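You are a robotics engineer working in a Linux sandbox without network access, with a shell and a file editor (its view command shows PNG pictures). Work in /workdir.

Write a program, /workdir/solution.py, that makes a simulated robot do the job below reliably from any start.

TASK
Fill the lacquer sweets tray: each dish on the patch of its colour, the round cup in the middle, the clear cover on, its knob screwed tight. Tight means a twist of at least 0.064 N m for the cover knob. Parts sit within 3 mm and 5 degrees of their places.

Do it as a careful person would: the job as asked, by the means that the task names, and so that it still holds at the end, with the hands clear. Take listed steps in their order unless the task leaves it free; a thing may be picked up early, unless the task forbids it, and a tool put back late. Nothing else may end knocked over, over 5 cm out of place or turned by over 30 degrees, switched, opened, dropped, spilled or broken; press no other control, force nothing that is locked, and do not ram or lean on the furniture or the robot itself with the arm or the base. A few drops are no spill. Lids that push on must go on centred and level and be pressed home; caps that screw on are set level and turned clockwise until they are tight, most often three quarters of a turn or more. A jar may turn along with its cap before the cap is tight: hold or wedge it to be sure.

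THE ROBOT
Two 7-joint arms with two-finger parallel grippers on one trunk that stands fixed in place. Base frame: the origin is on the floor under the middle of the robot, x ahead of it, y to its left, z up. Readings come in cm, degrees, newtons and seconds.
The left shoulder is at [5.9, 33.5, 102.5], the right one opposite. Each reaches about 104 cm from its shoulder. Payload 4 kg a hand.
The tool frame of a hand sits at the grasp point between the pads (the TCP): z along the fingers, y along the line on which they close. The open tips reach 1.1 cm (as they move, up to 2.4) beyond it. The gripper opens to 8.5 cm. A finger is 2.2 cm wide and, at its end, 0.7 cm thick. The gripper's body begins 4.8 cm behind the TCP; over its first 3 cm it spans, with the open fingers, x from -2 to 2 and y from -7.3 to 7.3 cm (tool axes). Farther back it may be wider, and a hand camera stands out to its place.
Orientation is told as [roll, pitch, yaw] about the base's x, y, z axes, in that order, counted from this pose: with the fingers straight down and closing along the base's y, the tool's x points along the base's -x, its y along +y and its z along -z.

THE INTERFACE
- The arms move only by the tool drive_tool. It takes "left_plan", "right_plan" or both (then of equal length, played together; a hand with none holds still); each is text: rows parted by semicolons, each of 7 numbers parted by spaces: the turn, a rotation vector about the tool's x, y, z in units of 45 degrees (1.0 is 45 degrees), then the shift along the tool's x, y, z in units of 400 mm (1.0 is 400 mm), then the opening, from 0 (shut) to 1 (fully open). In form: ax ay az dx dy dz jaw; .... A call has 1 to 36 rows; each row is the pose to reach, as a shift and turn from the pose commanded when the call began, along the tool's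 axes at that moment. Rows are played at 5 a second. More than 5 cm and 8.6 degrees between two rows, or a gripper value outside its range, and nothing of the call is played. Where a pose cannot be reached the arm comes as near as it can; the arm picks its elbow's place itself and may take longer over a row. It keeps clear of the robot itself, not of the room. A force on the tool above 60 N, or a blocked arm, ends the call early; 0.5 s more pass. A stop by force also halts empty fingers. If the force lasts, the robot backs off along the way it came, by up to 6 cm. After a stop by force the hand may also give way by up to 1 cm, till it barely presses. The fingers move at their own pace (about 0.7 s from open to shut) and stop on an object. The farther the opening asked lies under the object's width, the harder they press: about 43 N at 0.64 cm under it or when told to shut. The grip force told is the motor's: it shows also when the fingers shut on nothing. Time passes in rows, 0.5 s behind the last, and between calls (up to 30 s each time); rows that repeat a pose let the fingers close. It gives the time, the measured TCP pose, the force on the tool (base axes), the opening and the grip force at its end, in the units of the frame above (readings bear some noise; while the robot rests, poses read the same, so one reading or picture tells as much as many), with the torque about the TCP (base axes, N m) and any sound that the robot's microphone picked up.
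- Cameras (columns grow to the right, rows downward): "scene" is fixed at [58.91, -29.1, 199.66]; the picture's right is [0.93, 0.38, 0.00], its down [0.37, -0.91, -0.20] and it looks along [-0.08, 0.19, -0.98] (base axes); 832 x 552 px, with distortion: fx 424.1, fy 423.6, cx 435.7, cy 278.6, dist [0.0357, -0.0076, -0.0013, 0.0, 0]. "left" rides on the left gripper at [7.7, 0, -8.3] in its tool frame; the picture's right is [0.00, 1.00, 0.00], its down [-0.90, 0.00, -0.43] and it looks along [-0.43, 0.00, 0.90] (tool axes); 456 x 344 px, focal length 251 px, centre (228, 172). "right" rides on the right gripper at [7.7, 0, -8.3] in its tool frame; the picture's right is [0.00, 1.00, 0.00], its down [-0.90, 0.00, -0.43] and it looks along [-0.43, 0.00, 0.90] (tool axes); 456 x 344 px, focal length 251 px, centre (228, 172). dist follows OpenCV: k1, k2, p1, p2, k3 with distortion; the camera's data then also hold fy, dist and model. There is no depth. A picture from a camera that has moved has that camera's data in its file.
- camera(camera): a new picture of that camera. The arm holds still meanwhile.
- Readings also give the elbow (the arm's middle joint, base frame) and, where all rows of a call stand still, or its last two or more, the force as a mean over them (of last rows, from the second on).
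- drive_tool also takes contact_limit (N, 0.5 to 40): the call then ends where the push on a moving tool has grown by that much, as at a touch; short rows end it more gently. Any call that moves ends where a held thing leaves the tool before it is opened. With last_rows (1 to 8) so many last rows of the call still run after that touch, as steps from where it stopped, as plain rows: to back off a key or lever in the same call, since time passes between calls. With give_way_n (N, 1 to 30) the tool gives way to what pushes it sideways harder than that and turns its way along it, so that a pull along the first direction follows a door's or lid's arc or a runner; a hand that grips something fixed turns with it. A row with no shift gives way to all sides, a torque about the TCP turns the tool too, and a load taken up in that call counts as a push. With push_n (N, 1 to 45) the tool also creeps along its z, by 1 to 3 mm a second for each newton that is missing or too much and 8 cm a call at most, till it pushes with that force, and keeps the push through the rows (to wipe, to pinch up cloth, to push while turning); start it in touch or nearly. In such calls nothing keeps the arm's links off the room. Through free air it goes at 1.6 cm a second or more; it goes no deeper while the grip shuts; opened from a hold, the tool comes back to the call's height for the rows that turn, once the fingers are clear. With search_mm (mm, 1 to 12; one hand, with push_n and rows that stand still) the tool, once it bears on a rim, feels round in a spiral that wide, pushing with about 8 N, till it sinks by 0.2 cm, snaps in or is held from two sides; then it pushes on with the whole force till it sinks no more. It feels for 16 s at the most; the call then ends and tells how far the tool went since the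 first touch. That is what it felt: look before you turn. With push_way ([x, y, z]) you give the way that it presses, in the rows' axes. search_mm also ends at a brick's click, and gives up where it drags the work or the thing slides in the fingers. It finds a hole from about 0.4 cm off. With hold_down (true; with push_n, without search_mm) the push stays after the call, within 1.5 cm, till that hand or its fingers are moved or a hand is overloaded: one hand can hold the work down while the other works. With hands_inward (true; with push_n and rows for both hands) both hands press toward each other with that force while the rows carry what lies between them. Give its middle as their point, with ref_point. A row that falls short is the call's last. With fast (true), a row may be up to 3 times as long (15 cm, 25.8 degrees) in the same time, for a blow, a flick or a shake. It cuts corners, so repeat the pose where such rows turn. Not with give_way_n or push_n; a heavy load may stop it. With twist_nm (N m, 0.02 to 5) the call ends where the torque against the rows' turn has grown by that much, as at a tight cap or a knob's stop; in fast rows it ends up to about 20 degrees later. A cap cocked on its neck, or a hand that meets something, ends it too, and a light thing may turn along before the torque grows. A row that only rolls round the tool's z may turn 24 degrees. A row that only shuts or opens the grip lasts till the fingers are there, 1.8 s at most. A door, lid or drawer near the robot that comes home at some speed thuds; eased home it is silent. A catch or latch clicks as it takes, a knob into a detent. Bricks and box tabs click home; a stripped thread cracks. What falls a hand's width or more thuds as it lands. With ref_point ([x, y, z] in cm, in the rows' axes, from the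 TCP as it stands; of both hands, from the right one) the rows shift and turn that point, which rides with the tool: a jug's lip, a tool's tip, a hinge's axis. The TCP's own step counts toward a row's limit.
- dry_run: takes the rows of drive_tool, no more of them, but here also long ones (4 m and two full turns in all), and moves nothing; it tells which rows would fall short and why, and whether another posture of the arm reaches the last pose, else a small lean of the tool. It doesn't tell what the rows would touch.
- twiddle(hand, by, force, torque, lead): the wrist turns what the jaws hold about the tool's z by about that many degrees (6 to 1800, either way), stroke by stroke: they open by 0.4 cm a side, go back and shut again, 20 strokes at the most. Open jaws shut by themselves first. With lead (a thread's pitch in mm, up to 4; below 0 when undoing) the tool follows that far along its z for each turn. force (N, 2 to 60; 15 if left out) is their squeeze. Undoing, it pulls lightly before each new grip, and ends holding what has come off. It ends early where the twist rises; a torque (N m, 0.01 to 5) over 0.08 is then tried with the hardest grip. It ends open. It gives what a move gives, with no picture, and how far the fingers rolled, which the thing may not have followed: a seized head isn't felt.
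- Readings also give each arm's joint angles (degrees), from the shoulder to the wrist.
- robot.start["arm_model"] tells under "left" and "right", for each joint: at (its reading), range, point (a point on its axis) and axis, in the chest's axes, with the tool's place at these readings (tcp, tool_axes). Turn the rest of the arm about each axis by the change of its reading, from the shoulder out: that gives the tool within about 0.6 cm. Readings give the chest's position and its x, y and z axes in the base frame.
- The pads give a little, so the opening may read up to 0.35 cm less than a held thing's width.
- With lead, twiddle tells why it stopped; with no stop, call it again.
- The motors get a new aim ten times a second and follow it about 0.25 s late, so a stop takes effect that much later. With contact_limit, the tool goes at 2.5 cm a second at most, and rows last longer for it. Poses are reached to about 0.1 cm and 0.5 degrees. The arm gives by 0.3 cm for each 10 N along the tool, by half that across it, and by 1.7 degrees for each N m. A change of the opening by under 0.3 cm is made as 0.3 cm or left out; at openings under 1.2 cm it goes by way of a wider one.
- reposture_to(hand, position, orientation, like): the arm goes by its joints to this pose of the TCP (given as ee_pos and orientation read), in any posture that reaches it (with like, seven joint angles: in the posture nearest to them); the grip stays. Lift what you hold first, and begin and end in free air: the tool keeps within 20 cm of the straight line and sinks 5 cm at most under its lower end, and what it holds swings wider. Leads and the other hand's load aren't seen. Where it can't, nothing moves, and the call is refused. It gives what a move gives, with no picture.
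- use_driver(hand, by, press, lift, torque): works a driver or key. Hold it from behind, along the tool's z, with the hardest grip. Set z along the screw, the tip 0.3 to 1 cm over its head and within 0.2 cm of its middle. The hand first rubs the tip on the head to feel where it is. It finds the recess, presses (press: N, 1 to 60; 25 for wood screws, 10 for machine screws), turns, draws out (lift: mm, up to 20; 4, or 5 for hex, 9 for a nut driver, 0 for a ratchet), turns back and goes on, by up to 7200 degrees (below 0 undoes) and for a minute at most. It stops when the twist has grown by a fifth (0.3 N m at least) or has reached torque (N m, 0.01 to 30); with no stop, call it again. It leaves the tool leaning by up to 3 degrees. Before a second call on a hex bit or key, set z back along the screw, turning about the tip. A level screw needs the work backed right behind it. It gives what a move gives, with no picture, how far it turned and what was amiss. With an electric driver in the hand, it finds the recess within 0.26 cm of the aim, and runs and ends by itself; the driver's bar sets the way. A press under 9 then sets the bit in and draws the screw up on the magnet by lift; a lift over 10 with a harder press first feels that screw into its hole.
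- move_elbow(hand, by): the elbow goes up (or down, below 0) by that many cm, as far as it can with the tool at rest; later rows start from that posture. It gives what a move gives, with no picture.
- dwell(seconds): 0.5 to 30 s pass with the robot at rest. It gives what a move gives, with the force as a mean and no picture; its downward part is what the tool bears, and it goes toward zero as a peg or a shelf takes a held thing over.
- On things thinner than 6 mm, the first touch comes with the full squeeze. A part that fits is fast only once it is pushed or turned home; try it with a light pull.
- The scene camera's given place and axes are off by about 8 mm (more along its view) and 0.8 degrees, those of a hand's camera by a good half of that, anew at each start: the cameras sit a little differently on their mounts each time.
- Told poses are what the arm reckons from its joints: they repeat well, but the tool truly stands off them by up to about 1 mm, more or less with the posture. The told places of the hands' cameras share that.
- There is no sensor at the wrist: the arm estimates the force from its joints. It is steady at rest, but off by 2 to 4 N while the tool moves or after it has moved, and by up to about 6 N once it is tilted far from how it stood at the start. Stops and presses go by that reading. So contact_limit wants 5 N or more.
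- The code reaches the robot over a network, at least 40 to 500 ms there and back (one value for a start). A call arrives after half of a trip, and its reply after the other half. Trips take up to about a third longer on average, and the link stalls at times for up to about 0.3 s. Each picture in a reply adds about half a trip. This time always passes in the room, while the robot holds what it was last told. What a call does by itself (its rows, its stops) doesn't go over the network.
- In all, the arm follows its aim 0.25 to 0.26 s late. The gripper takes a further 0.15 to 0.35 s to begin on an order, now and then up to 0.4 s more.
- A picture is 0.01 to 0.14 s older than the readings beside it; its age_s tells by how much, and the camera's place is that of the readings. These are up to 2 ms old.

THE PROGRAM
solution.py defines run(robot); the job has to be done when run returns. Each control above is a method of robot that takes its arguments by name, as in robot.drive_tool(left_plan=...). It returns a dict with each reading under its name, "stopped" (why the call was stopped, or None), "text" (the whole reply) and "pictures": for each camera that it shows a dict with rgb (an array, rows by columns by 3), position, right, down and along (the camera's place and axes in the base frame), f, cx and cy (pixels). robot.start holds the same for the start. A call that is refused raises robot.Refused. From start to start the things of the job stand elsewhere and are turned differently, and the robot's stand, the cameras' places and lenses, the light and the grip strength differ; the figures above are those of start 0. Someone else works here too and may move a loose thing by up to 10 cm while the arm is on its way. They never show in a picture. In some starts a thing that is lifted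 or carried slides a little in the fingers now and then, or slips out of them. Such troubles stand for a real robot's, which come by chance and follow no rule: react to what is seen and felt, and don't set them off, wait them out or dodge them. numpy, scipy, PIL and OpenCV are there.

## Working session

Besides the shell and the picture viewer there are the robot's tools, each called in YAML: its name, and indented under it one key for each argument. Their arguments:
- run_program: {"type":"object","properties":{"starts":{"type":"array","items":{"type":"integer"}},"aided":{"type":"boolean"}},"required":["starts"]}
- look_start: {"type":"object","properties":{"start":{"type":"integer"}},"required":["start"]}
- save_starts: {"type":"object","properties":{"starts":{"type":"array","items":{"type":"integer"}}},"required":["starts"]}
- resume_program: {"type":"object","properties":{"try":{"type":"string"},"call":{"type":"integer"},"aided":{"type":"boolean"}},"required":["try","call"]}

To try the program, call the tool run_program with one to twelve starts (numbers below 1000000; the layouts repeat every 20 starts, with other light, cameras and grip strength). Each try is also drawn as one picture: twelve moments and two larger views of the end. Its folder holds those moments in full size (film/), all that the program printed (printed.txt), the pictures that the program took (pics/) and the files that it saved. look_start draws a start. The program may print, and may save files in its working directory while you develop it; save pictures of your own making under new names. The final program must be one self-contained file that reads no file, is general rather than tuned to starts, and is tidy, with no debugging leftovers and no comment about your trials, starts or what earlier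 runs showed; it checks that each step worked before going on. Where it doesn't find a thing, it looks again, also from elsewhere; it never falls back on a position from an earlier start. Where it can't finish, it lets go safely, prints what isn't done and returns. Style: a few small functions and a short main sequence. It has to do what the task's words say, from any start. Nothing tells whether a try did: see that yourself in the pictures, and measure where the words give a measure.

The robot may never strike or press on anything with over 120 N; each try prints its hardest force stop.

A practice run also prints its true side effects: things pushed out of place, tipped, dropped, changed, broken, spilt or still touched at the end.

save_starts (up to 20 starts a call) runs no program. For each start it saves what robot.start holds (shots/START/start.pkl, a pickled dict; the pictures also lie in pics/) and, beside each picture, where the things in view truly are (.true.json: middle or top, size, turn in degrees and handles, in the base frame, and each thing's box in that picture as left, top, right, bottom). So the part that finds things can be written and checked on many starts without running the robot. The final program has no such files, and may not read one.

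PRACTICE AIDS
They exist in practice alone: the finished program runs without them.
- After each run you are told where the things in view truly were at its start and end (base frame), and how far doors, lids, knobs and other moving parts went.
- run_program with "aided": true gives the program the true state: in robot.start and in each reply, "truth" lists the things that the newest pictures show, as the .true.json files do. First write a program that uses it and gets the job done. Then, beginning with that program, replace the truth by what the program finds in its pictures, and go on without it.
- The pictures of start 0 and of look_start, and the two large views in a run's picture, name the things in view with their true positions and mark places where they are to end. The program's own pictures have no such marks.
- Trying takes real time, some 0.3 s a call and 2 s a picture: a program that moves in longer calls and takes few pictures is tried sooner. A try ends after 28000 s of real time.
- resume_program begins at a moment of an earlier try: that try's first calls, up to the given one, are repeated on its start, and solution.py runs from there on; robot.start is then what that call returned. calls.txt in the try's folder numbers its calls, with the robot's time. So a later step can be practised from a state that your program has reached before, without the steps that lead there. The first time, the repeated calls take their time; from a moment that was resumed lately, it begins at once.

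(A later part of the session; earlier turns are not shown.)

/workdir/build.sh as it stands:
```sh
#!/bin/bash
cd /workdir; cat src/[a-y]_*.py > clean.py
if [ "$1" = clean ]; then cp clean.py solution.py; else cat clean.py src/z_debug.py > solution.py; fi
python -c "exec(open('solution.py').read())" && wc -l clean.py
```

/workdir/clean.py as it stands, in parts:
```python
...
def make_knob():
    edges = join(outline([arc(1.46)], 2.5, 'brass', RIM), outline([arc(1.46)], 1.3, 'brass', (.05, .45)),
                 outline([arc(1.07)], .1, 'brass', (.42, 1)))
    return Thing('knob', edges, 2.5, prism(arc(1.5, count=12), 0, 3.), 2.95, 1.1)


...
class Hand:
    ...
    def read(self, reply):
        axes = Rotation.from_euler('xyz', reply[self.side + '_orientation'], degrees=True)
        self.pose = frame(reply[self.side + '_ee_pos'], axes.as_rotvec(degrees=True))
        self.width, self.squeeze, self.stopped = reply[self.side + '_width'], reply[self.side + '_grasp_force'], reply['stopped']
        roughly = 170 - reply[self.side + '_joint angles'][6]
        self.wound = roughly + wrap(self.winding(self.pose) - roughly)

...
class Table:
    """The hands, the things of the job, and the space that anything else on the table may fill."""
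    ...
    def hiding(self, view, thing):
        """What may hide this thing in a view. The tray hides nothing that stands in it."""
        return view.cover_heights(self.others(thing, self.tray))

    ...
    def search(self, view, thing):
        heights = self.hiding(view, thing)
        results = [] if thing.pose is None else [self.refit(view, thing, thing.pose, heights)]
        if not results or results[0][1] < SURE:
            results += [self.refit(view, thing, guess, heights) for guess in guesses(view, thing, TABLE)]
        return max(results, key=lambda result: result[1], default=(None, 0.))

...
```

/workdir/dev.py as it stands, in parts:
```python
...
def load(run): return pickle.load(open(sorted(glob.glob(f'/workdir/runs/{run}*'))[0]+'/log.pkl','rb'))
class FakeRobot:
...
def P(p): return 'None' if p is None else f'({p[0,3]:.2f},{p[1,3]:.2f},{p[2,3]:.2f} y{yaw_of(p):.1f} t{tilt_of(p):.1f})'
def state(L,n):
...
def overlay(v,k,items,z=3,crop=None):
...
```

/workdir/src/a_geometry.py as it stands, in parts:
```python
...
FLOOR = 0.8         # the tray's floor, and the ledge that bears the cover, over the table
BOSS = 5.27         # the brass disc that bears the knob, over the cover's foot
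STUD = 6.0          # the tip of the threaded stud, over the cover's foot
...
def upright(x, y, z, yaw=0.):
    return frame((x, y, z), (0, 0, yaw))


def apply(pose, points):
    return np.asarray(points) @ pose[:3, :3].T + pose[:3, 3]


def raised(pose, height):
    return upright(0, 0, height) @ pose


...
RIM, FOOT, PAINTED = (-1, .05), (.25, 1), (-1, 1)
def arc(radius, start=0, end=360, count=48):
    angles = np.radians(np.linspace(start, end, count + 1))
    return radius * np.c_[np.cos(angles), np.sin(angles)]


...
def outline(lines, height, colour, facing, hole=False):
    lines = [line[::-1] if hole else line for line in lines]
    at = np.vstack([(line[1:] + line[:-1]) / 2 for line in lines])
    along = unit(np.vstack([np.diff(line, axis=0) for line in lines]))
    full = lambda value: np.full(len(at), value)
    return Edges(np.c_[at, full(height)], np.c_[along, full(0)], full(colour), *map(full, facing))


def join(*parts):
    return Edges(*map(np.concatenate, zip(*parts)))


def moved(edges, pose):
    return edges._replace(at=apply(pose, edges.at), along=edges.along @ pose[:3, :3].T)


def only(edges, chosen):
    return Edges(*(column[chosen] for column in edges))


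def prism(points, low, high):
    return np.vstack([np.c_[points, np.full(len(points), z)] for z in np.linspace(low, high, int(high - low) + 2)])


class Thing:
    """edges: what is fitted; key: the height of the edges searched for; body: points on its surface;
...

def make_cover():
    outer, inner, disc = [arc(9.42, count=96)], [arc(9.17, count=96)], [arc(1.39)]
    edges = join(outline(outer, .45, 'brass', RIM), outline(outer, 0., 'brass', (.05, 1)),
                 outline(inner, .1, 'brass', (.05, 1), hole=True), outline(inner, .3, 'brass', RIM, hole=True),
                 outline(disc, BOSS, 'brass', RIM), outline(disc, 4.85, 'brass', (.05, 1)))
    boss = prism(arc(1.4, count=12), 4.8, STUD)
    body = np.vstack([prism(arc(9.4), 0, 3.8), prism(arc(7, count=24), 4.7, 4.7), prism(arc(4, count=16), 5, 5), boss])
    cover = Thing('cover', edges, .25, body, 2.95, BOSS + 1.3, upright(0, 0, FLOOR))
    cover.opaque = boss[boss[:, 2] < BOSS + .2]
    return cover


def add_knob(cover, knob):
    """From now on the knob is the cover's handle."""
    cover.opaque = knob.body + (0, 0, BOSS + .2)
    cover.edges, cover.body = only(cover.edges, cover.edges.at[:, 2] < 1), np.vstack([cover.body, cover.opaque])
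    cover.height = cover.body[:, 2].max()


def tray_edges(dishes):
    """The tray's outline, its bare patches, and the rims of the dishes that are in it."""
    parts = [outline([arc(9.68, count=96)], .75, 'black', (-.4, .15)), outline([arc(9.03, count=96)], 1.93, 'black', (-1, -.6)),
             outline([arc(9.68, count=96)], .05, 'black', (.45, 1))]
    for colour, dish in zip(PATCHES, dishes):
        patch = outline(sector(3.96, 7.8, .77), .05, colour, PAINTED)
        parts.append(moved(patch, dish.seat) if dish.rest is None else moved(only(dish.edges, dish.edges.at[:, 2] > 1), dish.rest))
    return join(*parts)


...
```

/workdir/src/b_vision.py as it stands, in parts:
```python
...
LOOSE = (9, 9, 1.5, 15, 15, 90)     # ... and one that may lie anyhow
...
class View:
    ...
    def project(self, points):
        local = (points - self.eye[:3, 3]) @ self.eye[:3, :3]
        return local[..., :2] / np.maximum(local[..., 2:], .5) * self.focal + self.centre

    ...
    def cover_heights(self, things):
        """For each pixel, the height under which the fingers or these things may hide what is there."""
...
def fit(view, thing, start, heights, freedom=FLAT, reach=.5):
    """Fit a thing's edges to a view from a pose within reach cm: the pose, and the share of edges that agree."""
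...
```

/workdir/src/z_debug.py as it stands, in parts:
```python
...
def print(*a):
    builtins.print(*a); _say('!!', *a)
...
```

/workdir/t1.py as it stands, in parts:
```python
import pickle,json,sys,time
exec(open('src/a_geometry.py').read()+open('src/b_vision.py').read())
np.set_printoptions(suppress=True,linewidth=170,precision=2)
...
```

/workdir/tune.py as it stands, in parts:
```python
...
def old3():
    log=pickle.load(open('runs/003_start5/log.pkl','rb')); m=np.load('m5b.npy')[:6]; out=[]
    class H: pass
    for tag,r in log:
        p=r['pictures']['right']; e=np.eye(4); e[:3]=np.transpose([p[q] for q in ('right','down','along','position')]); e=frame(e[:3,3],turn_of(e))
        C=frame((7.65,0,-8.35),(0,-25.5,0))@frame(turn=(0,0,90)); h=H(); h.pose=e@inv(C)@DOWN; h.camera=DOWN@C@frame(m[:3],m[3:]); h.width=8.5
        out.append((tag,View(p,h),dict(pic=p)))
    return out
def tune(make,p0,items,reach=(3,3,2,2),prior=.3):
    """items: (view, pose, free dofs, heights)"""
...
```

```bash
cd /workdir; sed -n '/^> start_knob/,$p' runs/012*/debug.txt | head -120 | cut -c1-230
```

```text
> start_knob  knob
> pick  right knob
  321 t460.1 r n16 (38.00,-20.98,88.75 y-14.9 t0.4) w36 j7 138.4 jaw 3.93 0.1 F[-1.3, 0.9, -1.3] Tz 0.14   
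  322 LOOK right
     search knob (37.80,-20.75,82.00 y0.0 t0.0) 0.77
  323 t461.0 r n1 (37.86,-20.70,88.86 y-14.8 t0.1) w37 j7 137.1 jaw 3.93 0.1 F[0.7, 0.3, -0.7] Tz 0.19   
  324 t461.7 r n1 (37.78,-20.75,88.85 y-15.4 t0.1) w37 j7 136.7 jaw 3.93 0.1 F[-0.8, -1.4, -1.2] Tz 0.19   
  325 t464.7 r n12 (37.78,-20.75,85.51 y-14.8 t0.1) w37 j7 136.2 jaw 3.93 0.0 F[0.5, -1.9, -0.3] Tz 0.24 {'contact_limit': 7}  
  326 t466.0 r n1 (37.78,-20.75,85.52 y-14.8 t0.1) w37 j7 136.2 jaw 2.92 32.9 F[0.4, -2.0, -0.3] Tz 0.23   
  327 t466.8 r n1 (37.79,-20.70,86.98 y-14.8 t0.1) w37 j7 136.9 jaw 2.92 32.5 F[0.2, -1.8, -2.2] Tz 0.1   
  328 t467.8 r n2 (37.81,-20.79,89.45 y-14.8 t0.4) w37 j7 138.9 jaw 2.92 32.9 F[0.6, -1.5, -1.2] Tz 0.03   
  329 t470.8 r n12 (44.14,-36.60,93.11 y-29.8 t0.3) w25 j7 153.7 jaw 2.92 32.5 F[0.5, -0.3, -2.2] Tz 0.07   
  330 LOOK right
     fit knob (43.99,-36.53,89.85 y-15.0 t0.8) 0.65
     hold (0.02,0.01,-3.52 y14.8 t0.1) -> (-0.18,-0.01,-3.26 y14.8 t0.5) [-0.52 -0.27  0.  ]
     search cover (44.30,-36.76,82.00 y0.0 t0.0) 0.64
> lower right 
  331 t471.7 r n1 (44.41,-36.86,93.12 y-29.8 t0.7) w25 j7 155.3 jaw 2.92 32.9 F[0.3, 2.0, -1.3] Tz 0.04   
  332 t472.4 r n1 (44.41,-36.85,93.14 y-29.8 t0.7) w25 j7 155.2 jaw 2.92 32.9 F[0.3, 2.0, -1.3] Tz 0.04   
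  333 t473.2 r n1 (44.58,-36.88,93.14 y-29.8 t0.4) w25 j7 154.2 jaw 2.92 32.6 F[-1.7, -0.9, -2.0] Tz 0.11   
  334 t473.9 r n1 (44.41,-36.85,93.04 y-29.8 t0.6) w25 j7 155.2 jaw 2.92 32.9 F[0.2, -0.2, -1.1] Tz 0.08   
  335 t474.9 r n1 (44.46,-36.92,93.13 y-29.9 t0.8) w25 j7 156.3 jaw 2.92 32.2 F[-0.2, -1.0, -1.6] Tz 0.09   
  336 t476.6 r n6 (44.45,-36.81,91.64 y-29.8 t0.2) w25 j7 155.3 jaw 2.92 32.9 F[0.3, -1.2, 0.5] Tz 0.11 {'contact_limit': 6}  
  337 t478.9 r n11 (44.54,-36.85,91.30 y-29.8 t0.1) w25 j7 154.8 jaw 2.87 33.0 F[0.7, -0.5, -0.2] Tz 0.08 {'contact_limit': 6} stopped in row 9 (right hand): the force on the tool changed by as much as was asked; the commanded pos
   < lower 0.2183101509674401
> turn_knob right   
  338 t490.9 r n33 (44.58,-36.89,91.21 y30.6 t0.6) w324 j7 -107.5 jaw 2.87 32.3 F[0.3, -0.4, 8.6] Tz 0.13 {'push_n': 8, 'twist_nm': 0.2}  
  339 t491.6 r n1 (44.50,-36.89,92.47 y30.5 t0.7) w325 j7 -108.9 jaw 2.87 32.0 F[-0.6, -0.5, -5.9] Tz 0.11   
  340 LOOK right
     fit cover (44.40,-36.77,83.25 y0.0 t1.1) 0.56
  341 t494.5 r n11 (44.55,-36.93,91.27 y30.5 t0.2) w324 j7 -108.0 jaw 2.87 32.0 F[0.5, -1.6, -1.6] Tz -0.04 {'contact_limit': 6} stopped in row 11 (right hand): the force on the tool changed by as much as was asked; the commanded 
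  342 t495.6 r n1 (44.55,-36.93,91.27 y30.5 t0.3) w324 j7 -108.0 jaw 3.96 0.1 F[0.7, -1.2, -1.2] Tz -0.05   
  343 t500.2 r n13 (44.59,-36.94,91.29 y-29.2 t0.7) w24 j7 99.6 jaw 3.96 0.0 F[0.3, -1.3, -0.5] Tz 0.11   
  344 t500.9 r n1 (44.52,-36.90,90.88 y-29.4 t0.5) w24 j7 99.0 jaw 3.96 0.0 F[0.5, -0.1, -0.7] Tz 0.08   
  345 t502.3 r n1 (44.52,-36.88,90.87 y-29.4 t0.5) w24 j7 99.0 jaw 2.87 28.7 F[1.6, -0.6, -1.0] Tz 0.09   
> turn_knob right   
  346 t515.4 r n18 (44.50,-36.95,90.75 y30.5 t0.1) w324 j7 -146.5 jaw 2.87 29.5 F[-1.7, -1.3, 10.2] Tz 0.17 {'push_n': 8, 'twist_nm': 0.2}  
  347 t517.0 r n1 (44.48,-36.95,90.76 y30.4 t0.1) w325 j7 -146.6 jaw 3.96 0.0 F[-0.3, -1.2, -0.4] Tz 0.08   
  348 t522.0 r n13 (44.54,-36.88,90.31 y-29.2 t0.1) w24 j7 91.8 jaw 3.96 0.0 F[-0.7, -1.9, 0.3] Tz 0.13   
  349 t522.7 r n1 (44.52,-36.96,90.82 y-29.5 t0.3) w24 j7 92.1 jaw 3.96 0.0 F[1.1, -0.3, -2.0] Tz 0.11   
  350 t523.9 r n1 (44.45,-37.00,90.85 y-29.5 t0.3) w24 j7 92.0 jaw 2.87 29.2 F[0.9, -0.9, -1.6] Tz 0.15   
> turn_knob right   
  351 t532.8 r n18 (44.45,-36.96,90.74 y30.6 t0.1) w324 j7 -152.3 jaw 2.87 29.1 F[-2.1, -1.3, 8.2] Tz 0.03 {'push_n': 8, 'twist_nm': 0.2}  
  352 t534.4 r n1 (44.42,-36.97,90.74 y30.6 t0.1) w324 j7 -152.2 jaw 3.96 0.1 F[-1.4, -0.9, -1.3] Tz 0.01   
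  353 t539.5 r n13 (44.51,-37.02,90.37 y-29.4 t0.4) w24 j7 92.8 jaw 3.96 0.1 F[0.7, -0.3, -1.6] Tz 0.14   
  354 t540.2 r n1 (44.41,-36.96,90.67 y-29.5 t0.1) w24 j7 92.7 jaw 3.96 0.0 F[-0.3, -0.3, -2.8] Tz 0.03   
  355 t541.5 r n1 (44.41,-36.95,90.68 y-29.5 t0.3) w24 j7 92.3 jaw 2.87 29.5 F[0.2, 0.2, -1.1] Tz 0.08   
> turn_knob right   
  356 t553.6 r n18 (44.40,-37.00,90.58 y30.6 t0.0) w324 j7 -151.7 jaw 2.87 29.3 F[-2.5, -3.7, 8.0] Tz 0.17 {'push_n': 8, 'twist_nm': 0.2}  
> let_go right
  357 t555.2 r n1 (44.39,-36.98,90.58 y30.6 t0.1) w324 j7 -151.6 jaw 3.96 0.0 F[0.0, -1.6, -1.1] Tz 0.19   
  358 t556.4 r n3 (44.40,-36.91,95.18 y30.6 t0.1) w324 j7 -149.7 jaw 3.96 0.1 F[-0.2, -1.1, -3.1] Tz 0.1   
> bring  cover
> pick  right cover 
  359 t557.5 r n3 (44.70,-37.01,94.03 y30.2 t0.1) w325 j7 -150.4 jaw 3.96 0.0 F[0.7, 0.0, -1.0] Tz 0.19   
  360 LOOK right
     search cover (44.47,-36.97,82.00 y-179.9 t0.0) 0.65
  361 t558.5 r n1 (44.39,-37.01,94.33 y30.2 t0.1) w325 j7 -150.2 jaw 3.96 0.1 F[0.6, -0.9, -1.4] Tz 0.2   
  362 t559.3 r n1 (44.52,-36.96,94.37 y29.7 t0.4) w325 j7 -151.1 jaw 3.96 0.1 F[-1.5, -1.1, -3.1] Tz 0.22   
  363 t560.0 r n1 (44.44,-36.99,94.25 y30.2 t0.1) w325 j7 -150.2 jaw 3.96 0.0 F[0.3, -1.6, -1.3] Tz 0.08   
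  364 t563.0 r n12 (44.44,-36.94,90.97 y30.2 t0.1) w325 j7 -151.2 jaw 3.96 0.1 F[0.7, -0.4, 0.3] Tz 0.15 {'contact_limit': 7}  
  365 t564.4 r n1 (44.45,-36.93,90.98 y30.2 t0.1) w325 j7 -151.2 jaw 2.87 32.3 F[0.7, -0.7, 0.1] Tz 0.15   
  366 t565.1 r n1 (44.46,-36.96,92.52 y30.2 t0.1) w325 j7 -150.6 jaw 2.87 32.3 F[0.6, -0.7, -4.6] Tz 0.06   
> into_tray  right
  367 t566.3 r n3 (44.48,-36.92,97.48 y30.2 t0.1) w325 j7 -149.5 jaw 2.87 32.4 F[-1.8, -0.1, -3.9] Tz 0.07   
  368 t570.9 r n20 (46.00,6.94,97.31 y80.5 t0.0) w325 j7 -157.9 jaw 2.87 32.0 F[-0.1, -0.9, -2.7] Tz 0.16   
  369 t572.0 r n1 (46.06,6.84,95.74 y80.5 t0.0) w325 j7 -158.2 jaw 2.87 32.7 F[0.2, -0.2, -1.5] Tz 0.21 {'contact_limit': 10}  
  370 LOOK right
     fit cover (46.05,6.88,86.87 y-129.6 t0.8) 0.71
     hold (-0.02,-0.04,-8.98 y149.9 t0.1) -> (0.03,0.02,-8.87 y149.9 t0.8) [-0.01 -0.7   0.  ]
     search tray (45.94,6.96,82.00 y2.7 t0.0) 0.68
> lower right  
  371 t573.1 r n1 (45.81,6.88,95.80 y80.5 t0.5) w325 j7 -158.6 jaw 2.87 32.3 F[0.4, -1.8, -1.9] Tz 0.16   
  372 t573.9 r n1 (45.88,6.81,95.73 y80.5 t0.7) w325 j7 -158.2 jaw 2.87 32.0 F[1.1, -0.6, -3.5] Tz 0.1   
  373 t576.6 r n11 (45.91,6.82,93.13 y80.5 t1.0) w325 j7 -159.6 jaw 2.87 31.9 F[0.2, -2.0, -0.4] Tz 0.12 {'contact_limit': 6}  
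  374 t577.4 r n1 (45.91,6.84,93.17 y80.5 t1.1) w325 j7 -159.6 jaw 2.87 32.2 F[0.0, -2.0, -0.3] Tz 0.12   
  375 t578.1 r n1 (45.89,6.82,93.11 y80.5 t0.5) w325 j7 -159.7 jaw 2.87 32.6 F[0.3, -1.2, -0.8] Tz 0.08   
  376 t578.9 r n1 (45.85,6.81,93.15 y80.4 t0.7) w325 j7 -159.4 jaw 2.87 32.6 F[-0.1, -0.7, -1.4] Tz 0.2   
  377 t579.6 r n1 (45.85,6.78,93.12 y81.0 t1.1) w324 j7 -159.2 jaw 2.87 32.2 F[-0.3, 1.0, -3.8] Tz 0.12   
  378 t583.6 r n20 (45.83,6.86,91.82 y80.6 t0.8) w325 j7 -159.8 jaw 2.87 32.3 F[-0.2, -1.4, -0.6] Tz 0.19 {'contact_limit': 6} stopped in row 17 (right hand): the force on the tool changed by as much as was asked; the commanded po
   < lower 0.14865826640888713
> let_go right
  379 t584.8 r n1 (45.89,6.89,91.83 y80.6 t0.8) w325 j7 -159.8 jaw 3.96 0.0 F[-0.6, -0.5, -1.0] Tz 0.13   
  380 t585.9 r n3 (45.85,6.83,96.89 y80.6 t0.8) w325 j7 -157.9 jaw 3.96 0.0 F[0.4, -1.7, -3.1] Tz 0.14   
> review  cover
> find  cover
  381 t587.3 r n4 (45.88,6.98,99.34 y80.3 t0.2) w325 j7 -157.1 jaw 3.96 0.1 F[0.3, 0.7, -2.3] Tz 0.06   
  382 LOOK right
     search tray (45.95,6.96,82.00 y2.6 t0.0) 0.69
     search cover (45.91,6.98,82.80 y-129.5 t0.0) 0.00
  383 t588.8 r n4 (45.93,6.96,104.01 y80.4 t0.1) w325 j7 -156.3 jaw 3.96 0.1 F[-0.1, -1.7, -1.3] Tz 0.09   
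  384 LOOK right
     search tray (45.95,6.97,82.00 y2.6 t0.0) 0.64
     search cover (45.91,6.98,82.80 y-129.5 t0.0) 0.00
  385 t593.5 r n20 (45.92,7.00,99.99 y-136.6 t0.1) w182 j7 -27.4 jaw 3.96 0.0 F[1.4, -2.2, -1.3] Tz 0.16   
  386 t596.4 r n12 (45.95,7.02,99.99 y-49.6 t0.3) w95 j7 54.0 jaw 3.96 0.1 F[1.2, -1.4, -1.5] Tz 0.08   
  387 LOOK right
     search tray (45.94,7.03,82.00 y2.6 t0.0) 0.78
     search cover (34.54,-0.54,82.00 y0.0 t0.0) 0.03
  388 t601.1 r n20 (45.83,6.99,100.05 y163.4 t0.4) w242 j7 -82.3 jaw 3.96 0.0 F[-0.4, -0.7, -0.9] Tz 0.14   
  389 t604.3 r n13 (45.89,7.00,100.05 y70.4 t0.4) w335 j7 -166.7 jaw 3.96 0.1 F[0.0, -1.2, -0.1] Tz 0.15   
  390 LOOK right
     search tray (45.93,6.96,82.00 y2.6 t0.0) 0.67
     search cover (46.03,6.91,82.80 y0.0 t0.0) 0.39
  391 t609.0 r n20 (40.20,-41.67,107.53 y10.8 t0.2) w336 j7 -154.6 jaw 3.96 0.2 F[-0.4, -0.3, -1.9] Tz -0.03   
  392 t613.5 r n20 (39.98,-43.99,107.91 y156.5 t0.2) w186 j7 -7.3 jaw 3.96 0.0 F[2.0, 0.2, 0.3] Tz 0.16   
  393 t618.2 r n20 (40.01,-44.08,107.93 y-47.8 t0.2) w31 j7 147.2 jaw 3.96 0.1 F[-0.1, -1.6, 0.3] Tz 0.16   
  394 t619.4 r n3 (40.01,-44.07,107.95 y-32.0 t0.2) w15 j7 162.0 jaw 3.96 0.0 F[-0.2, -2.3, -1.0] Tz 0.14   
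  395 t622.3 l n12 (45.05,21.97,105.99 y3.5 t0.1) w20 j7 162.8 jaw 6.72 0.0 F[0.5, -1.0, 1.2] Tz 0.1   
  396 LOOK left
     search tray (46.15,6.86,82.00 y1.3 t0.0) 0.73
     search cover (45.95,7.17,82.80 y-129.5 t0.0) 0.15
  397 t626.0 l n15 (51.99,24.99,105.97 y89.5 t0.2) w100 j7 90.2 jaw 6.72 0.1 F[0.4, -2.1, 4.0] Tz 0.25   
  398 LOOK left
     search tray (46.15,6.86,82.00 y1.3 t0.0) 0.00
  399 t629.7 l n14 (57.99,25.02,105.99 y171.0 t0.1) w180 j7 17.6 jaw 6.72 0.2 F[0.0, 0.4, 2.5] Tz 0.15   
  400 LOOK left
     search tray (46.13,6.80,82.00 y1.2 t0.0) 0.41
     search cover (26.03,49.55,82.00 y0.0 t0.0) 0.03
  401 t633.4 l n14 (52.15,45.08,106.04 y163.8 t0.1) w150 j7 47.9 jaw 6.72 0.0 F[0.5, -0.1, 2.2] Tz 0.13   
```

```bash
cd /workdir; python - <<'EOF'
from dev import *
L=load('012')
ims=[[x for x in L['looks'] if x['n']==n][0]['pic']['rgb'][...,::-1] for n in (330,340,360,370,382,387)]
ims=[cv2.resize(i,None,fx=1.2,fy=1.2,interpolation=cv2.INTER_CUBIC) for i in ims]
cv2.imwrite('v/s.png',np.vstack([np.hstack(ims[:3]),np.hstack(ims[3:])]))
EOF
```

```text
(no output)
```

View /workdir/v/s.png

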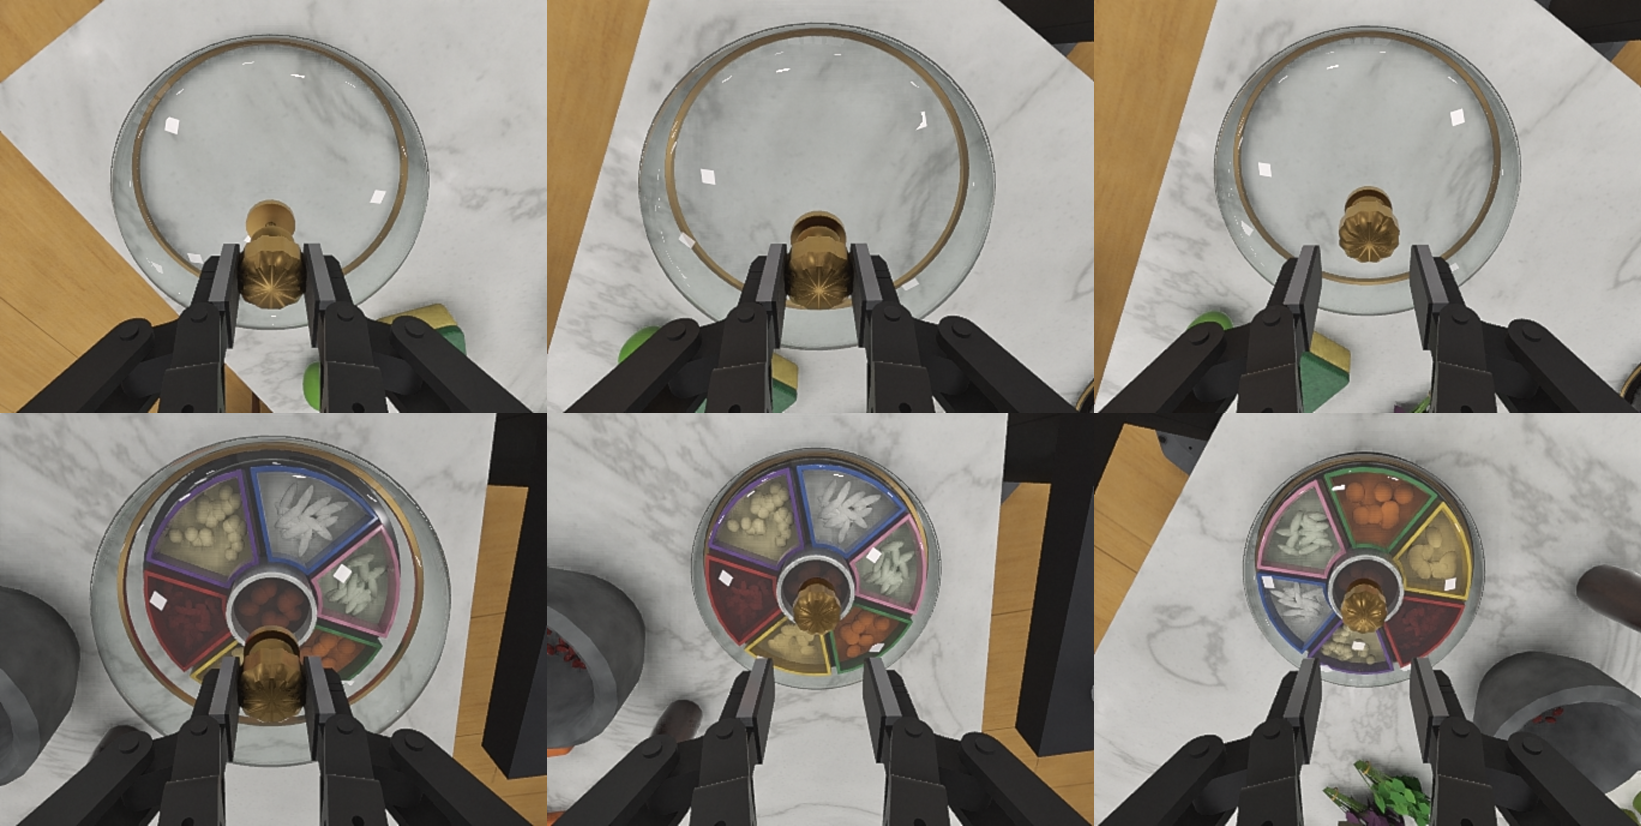

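```bash
cd /workdir; python - <<'EOF'
import re
s=open('src/a_geometry.py').read()
old=s[s.index("def make_cover():"):s.index("def tray_edges")]
new='''def make_cover():
    outer, inner, disc = [arc(9.45, count=64)], [arc(9.09, count=64)], [arc(1.37)]
    edges = join(outline(outer, .55, 'brass', RIM), outline(outer, .1, 'brass', (.05, 1)),
                 outline(inner, .1, 'brass', (.05, 1), hole=True), outline(inner, .55, 'brass', RIM, hole=True),
                 outline([arc(9.41, count=96)], 3.7, 'glass', (-.35, .05)),
                 outline(disc, BOSS, 'brass', RIM), outline(disc, 4.81, 'brass', (.05, 1)))
    boss = prism(arc(1.4, count=12), 4.8, STUD)
    body = np.vstack([prism(arc(9.4), 0, 3.8), prism(arc(7, count=24), 4.7, 4.7), prism(arc(4, count=16), 5, 5), boss])
    cover = Thing('cover', edges, .3, body, 2.95, BOSS + 1.3, upright(0, 0, FLOOR))
    cover.opaque = boss[boss[:, 2] < BOSS + .2]
    return cover


def add_knob(cover, knob):
    """From now on the knob is the cover's handle."""
    on_stud = upright(0, 0, BOSS + .2)
    cover.edges = join(only(cover.edges, cover.edges.at[:, 2] < 4), moved(only(knob.edges, knob.edges.at[:, 2] > 1), on_stud))
    cover.opaque = apply(on_stud, knob.body)
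    cover.body = np.vstack([cover.body, cover.opaque])
    cover.height = cover.body[:, 2].max()


'''
s=s.replace(old,new)
open('src/a_geometry.py','w').write(s)
EOF
./build.sh; cat > t9.py <<'EOF'
from dev import *
L=load('012'); ims=[]
for n in (33,330,340,360,370,382,384,387,390):
    t,v,k=state(L,n); c=t.cover
    if n==33: c.pose=None
    if n==340: c.pose=raised(c.pose,1.2)
    if n in (340,370):
        H=v.cover_heights([t.knob] if n==340 else []); pose,s=fit(v,c,c.pose,H,LOOSE)
    else:
        H=t.hiding(v,c); pose,s=t.search(v,c)
    print(n,P(pose),round(s,2),P(fit(v,c,pose,H,LOOSE)[0]))
    ims.append(cv2.resize(overlay(v,k,[(c,pose,H)],z=2,crop=(60,0,400,320)),None,fx=.75,fy=.75,interpolation=cv2.INTER_AREA))
cv2.imwrite('v/s.png',np.vstack([np.hstack(ims[1:4]),np.hstack(ims[4:6]+ims[7:8])]))
EOF
python t9.py
```

```text
900 clean.py
33 (44.13,-36.59,82.00 y0.0 t0.0) 0.83 (44.12,-36.59,82.01 y0.0 t0.1)
330 (44.30,-36.72,82.00 y0.0 t0.0) 0.97 (44.30,-36.72,81.95 y0.0 t0.2)
340 (44.42,-36.78,83.25 y0.0 t0.8) 0.97 (44.42,-36.78,83.25 y-0.0 t0.8)
360 (44.42,-36.91,82.00 y-179.9 t0.0) 0.91 (44.42,-36.92,82.01 y-179.9 t0.4)
370 (46.02,6.87,86.71 y-129.6 t0.5) 0.83 (46.02,6.87,86.71 y-129.6 t0.5)
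382 (45.92,6.94,82.80 y-129.5 t0.0) 0.66 (45.91,6.90,82.76 y-129.5 t0.6)
384 (45.93,6.93,82.80 y-129.5 t0.0) 0.71 (45.93,6.85,82.79 y-129.5 t1.2)
387 (45.91,7.03,82.80 y-129.5 t0.0) 0.71 (45.90,7.05,82.81 y-129.5 t0.9)
390 (45.91,6.94,82.80 y-129.5 t0.0) 0.62 (45.91,6.88,82.75 y-129.5 t0.8)
```

View /workdir/v/s.png

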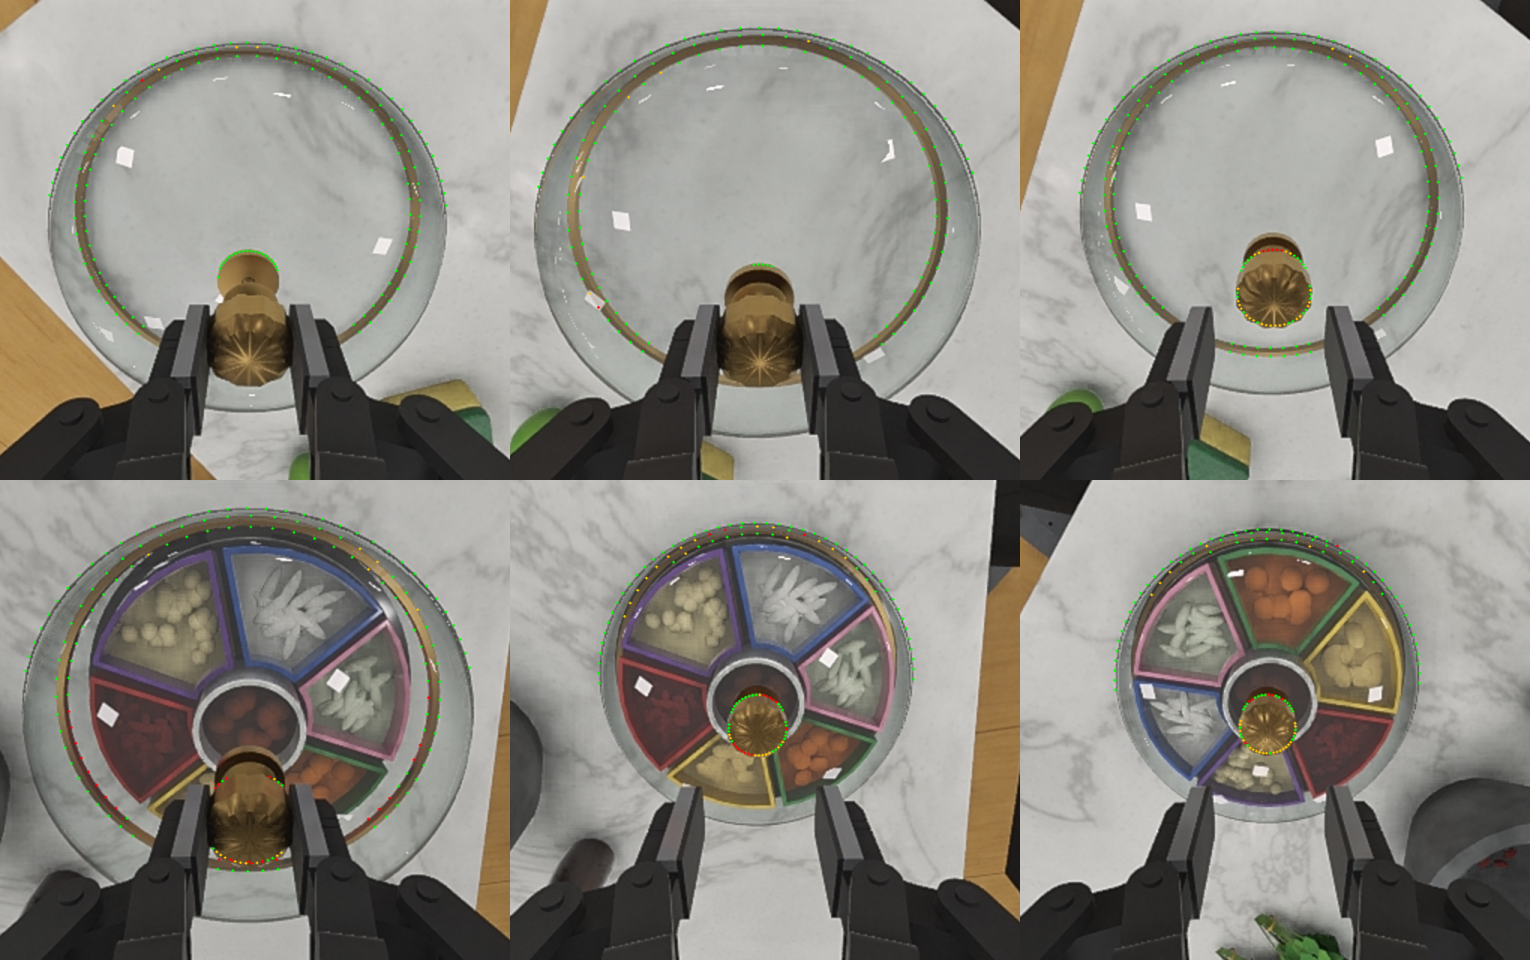

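```bash
cd /workdir; cat > t10.py <<'EOF'
from tune import *
L=load('012'); items=[]; ks=[]
for n in (360,382,384,387,390):
    t,v,k=state(L,n); c=t.cover
    c.edges=only(c.edges,c.edges.at[:,2]<4)
    pose,s=t.search(v,c); print(n,P(pose),s)
    items.append((v,raised(pose,BOSS+.21),(),v.cover_heights([]))); ks.append(k)
for n in (322,):
    t,v,k=state(L,n); items.append((v,t.search(v,t.knob)[0],(0,1),v.cover_heights([]))); ks.append(k)
    print([x for x in (k['truth'] or []) if 'knob' in x['name']])
for tag,v,k in old3():
    t=Table(FakeRobot(L['start'])); p,s=t.search(v,t.knob)
    if s>.6 and norm(p[:3,3]-v.eye[:3,3])<26: print(tag,P(p),s,norm(p[:3,3]-v.eye[:3,3])); items.append((v,p,(0,1),v.cover_heights([]))); ks.append(k)
mk=lambda r0,z0,r1,z1,r2,z2,r3,z3: join(outline([arc(r0)],z0,'brass',(-1,-.3)),outline([arc(r1)],z1,'brass',(-.3,0)),outline([arc(r2)],z2,'brass',(0,.3)),outline([arc(r3)],z3,'brass',(.42,1)))
p,poses=tune(mk,(1.4,2.6,1.46,2.3,1.46,1.4,1.07,.1),items,reach=(4,3,2,2),prior=.3)
print([P(x) for x in poses])
kn=make_knob(); kn.edges=mk(*p); ims=[]
for (v,_,_,H),q,k in zip(items,poses,ks):
    c=v.project(raised(q,1.5)[:3,3]).astype(int); ims.append(overlay(v,k,[(kn,q,H)],z=4,crop=(c[0]-45,c[1]-45,c[0]+45,c[1]+45)))
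ims=[i for i in ims if i.shape==ims[0].shape]
while len(ims)%4: ims.append(0*ims[0])
cv2.imwrite('v/s.png',np.vstack([np.hstack(ims[i:i+4]) for i in range(0,len(ims),4)]))
EOF
rm -f v/s.png; python t10.py
```

```text
360 (44.42,-36.91,82.00 y-179.9 t0.0) 0.9906974722292782
382 (45.92,6.94,82.80 y-129.5 t0.0) 0.5271681371055265
384 (45.97,6.84,82.70 y0.0 t2.4) 0.6867288104459133
387 (45.91,7.04,82.80 y-129.5 t0.0) 0.6618384416680552
390 (45.92,6.86,82.76 y-129.5 t2.0) 0.7141580216454052
[{'name': 'cover knob', 'centre': [37.8, -20.8, 83.5], 'size': [3.0, 3.0, 3.1], 'yaw': -152.0, 'tilt': 0, 'foot_top_z': [82.0, 85.1]}]
purple sweets dish (52.97,-25.42,82.00 y0.0 t0.0) 0.6416666666666666 16.91927536684701
cover knob (52.92,-25.57,82.00 y0.0 t0.0) 0.7291666666666666 17.163261713819466
cover knob (53.04,-25.47,82.00 y0.0 t0.0) 0.6470588235294118 16.180532617747357
round sweets cup (52.95,-25.44,82.00 y0.0 t0.0) 0.771799628942486 21.385154834549798
params [1.535, 2.578, 1.511, 2.582, 1.476, 1.446, 1.11, 0.087] median res 0.37 agree 302 of 370
['(44.42,-36.91,87.48 y-179.9 t0.0)', '(45.92,6.94,88.28 y-129.5 t0.0)', '(45.97,6.84,88.18 y0.0 t2.4)', '(45.91,7.04,88.28 y-129.5 t0.0)', '(45.92,6.86,88.24 y-129.5 t2.0)', '(37.72,-20.72,82.00 y0.0 t0.0)', '(52.94,-25.46,82.00 y0.0 t0.0)', '(52.91,-25.48,82.00 y0.0 t0.0)', '(52.92,-25.47,82.00 y0.0 t0.0)', '(52.93,-25.48,82.00 y0.0 t0.0)']
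```

View /workdir/v/s.png

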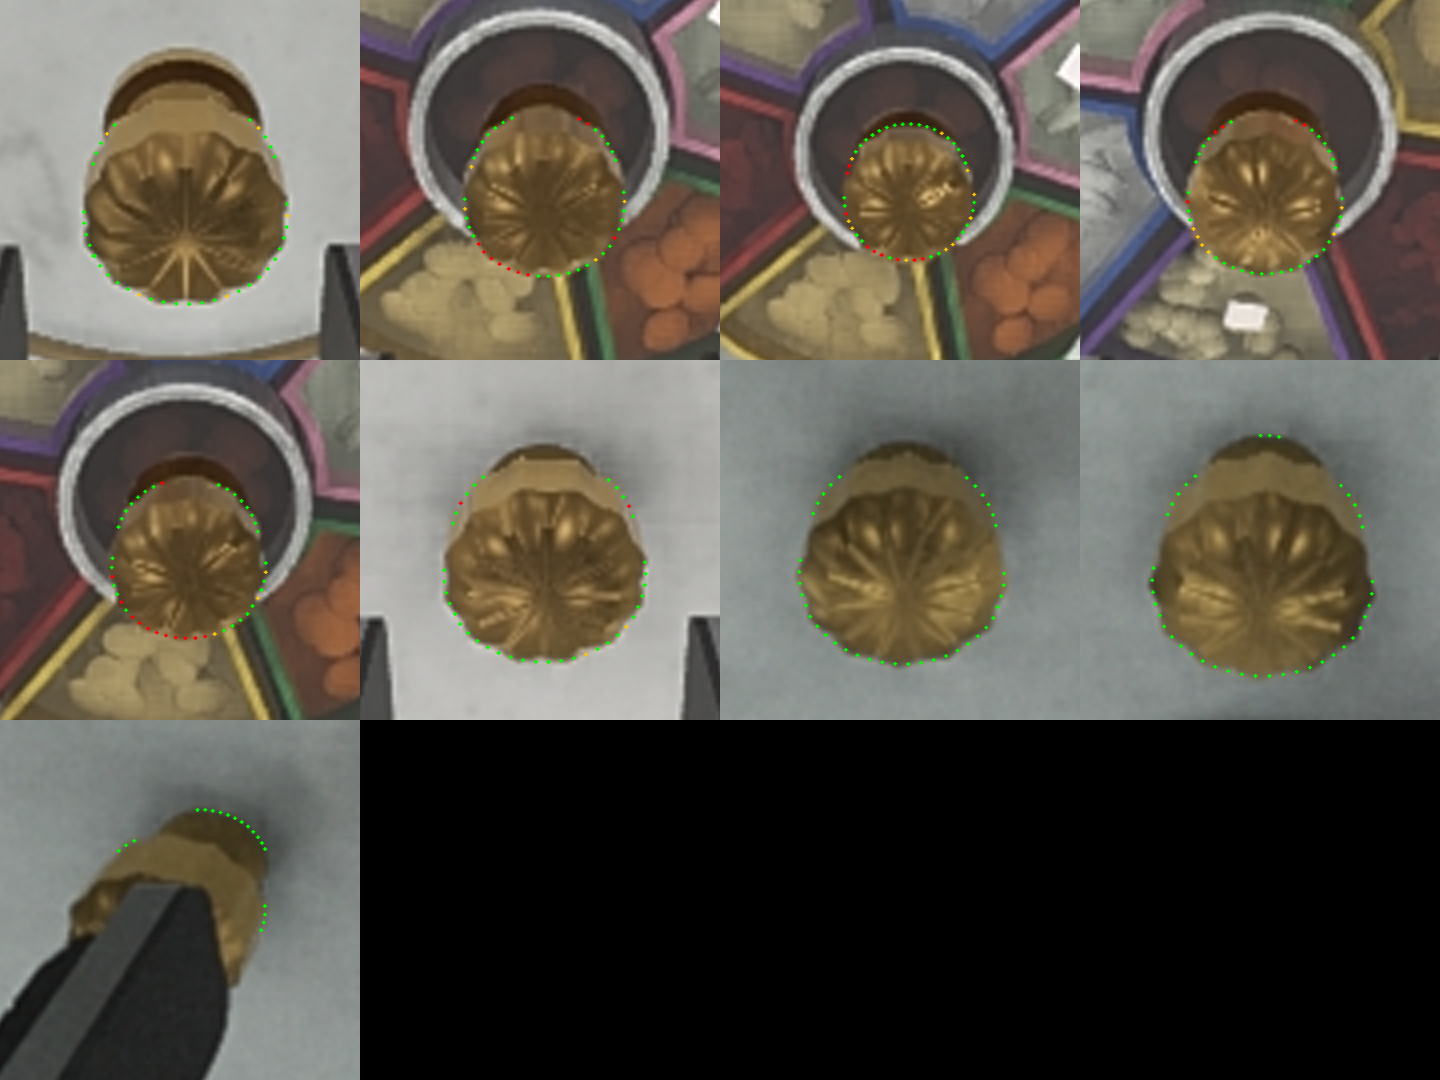

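```bash
cd /workdir; grep -rhoE "stopped in row [0-9]+ \([a-z]+ hand\): .{20,140}" runs/*/printed.txt runs/*/debug.txt runs/*/calls.txt 2>/dev/null | sed -E 's/row [0-9]+ \([a-z]+ hand\)//' | cut -c1-150 | sort | uniq -c | sort -rn | head; ls runs/013*; grep -rhi "twist\|torque ag" runs/00[5-9]*/printed.txt | cut -c1-260 | head -5
```

```text
      9 stopped in : the force on the tool changed by as much as was asked; the commanded pose now lies on the row's line, as far along as t 
      5 stopped in : the force on the tool changed by as much as was asked; the commanded pose now lies on the row's line, as far along as  
      2 stopped in : the force on the tool changed by as much as was asked; the commanded pose now lies on the row's line, as far along as the tool got [] t 2
      2 stopped in : the force on the tool changed by as much as was asked; the commanded pose now lies on the row's line, as far along as the tool got
      1 stopped in : the torque grew by the amount asked; the commanded pose is now the measured one [] [(-163.0, 85.0), (132.0, 89.0)]
      1 stopped in : the torque grew by the amount asked; the commanded pose is now the measured one
      1 stopped in : the held thing left the tool; the commanded pose is now the measured one 
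      1 stopped in : the force on the tool changed by as much as was asked; the commanded pose now lies on the row's line, as far along as th 
calls.txt
film
film.png
log.pkl
pics
printed.txt
solution.py
```

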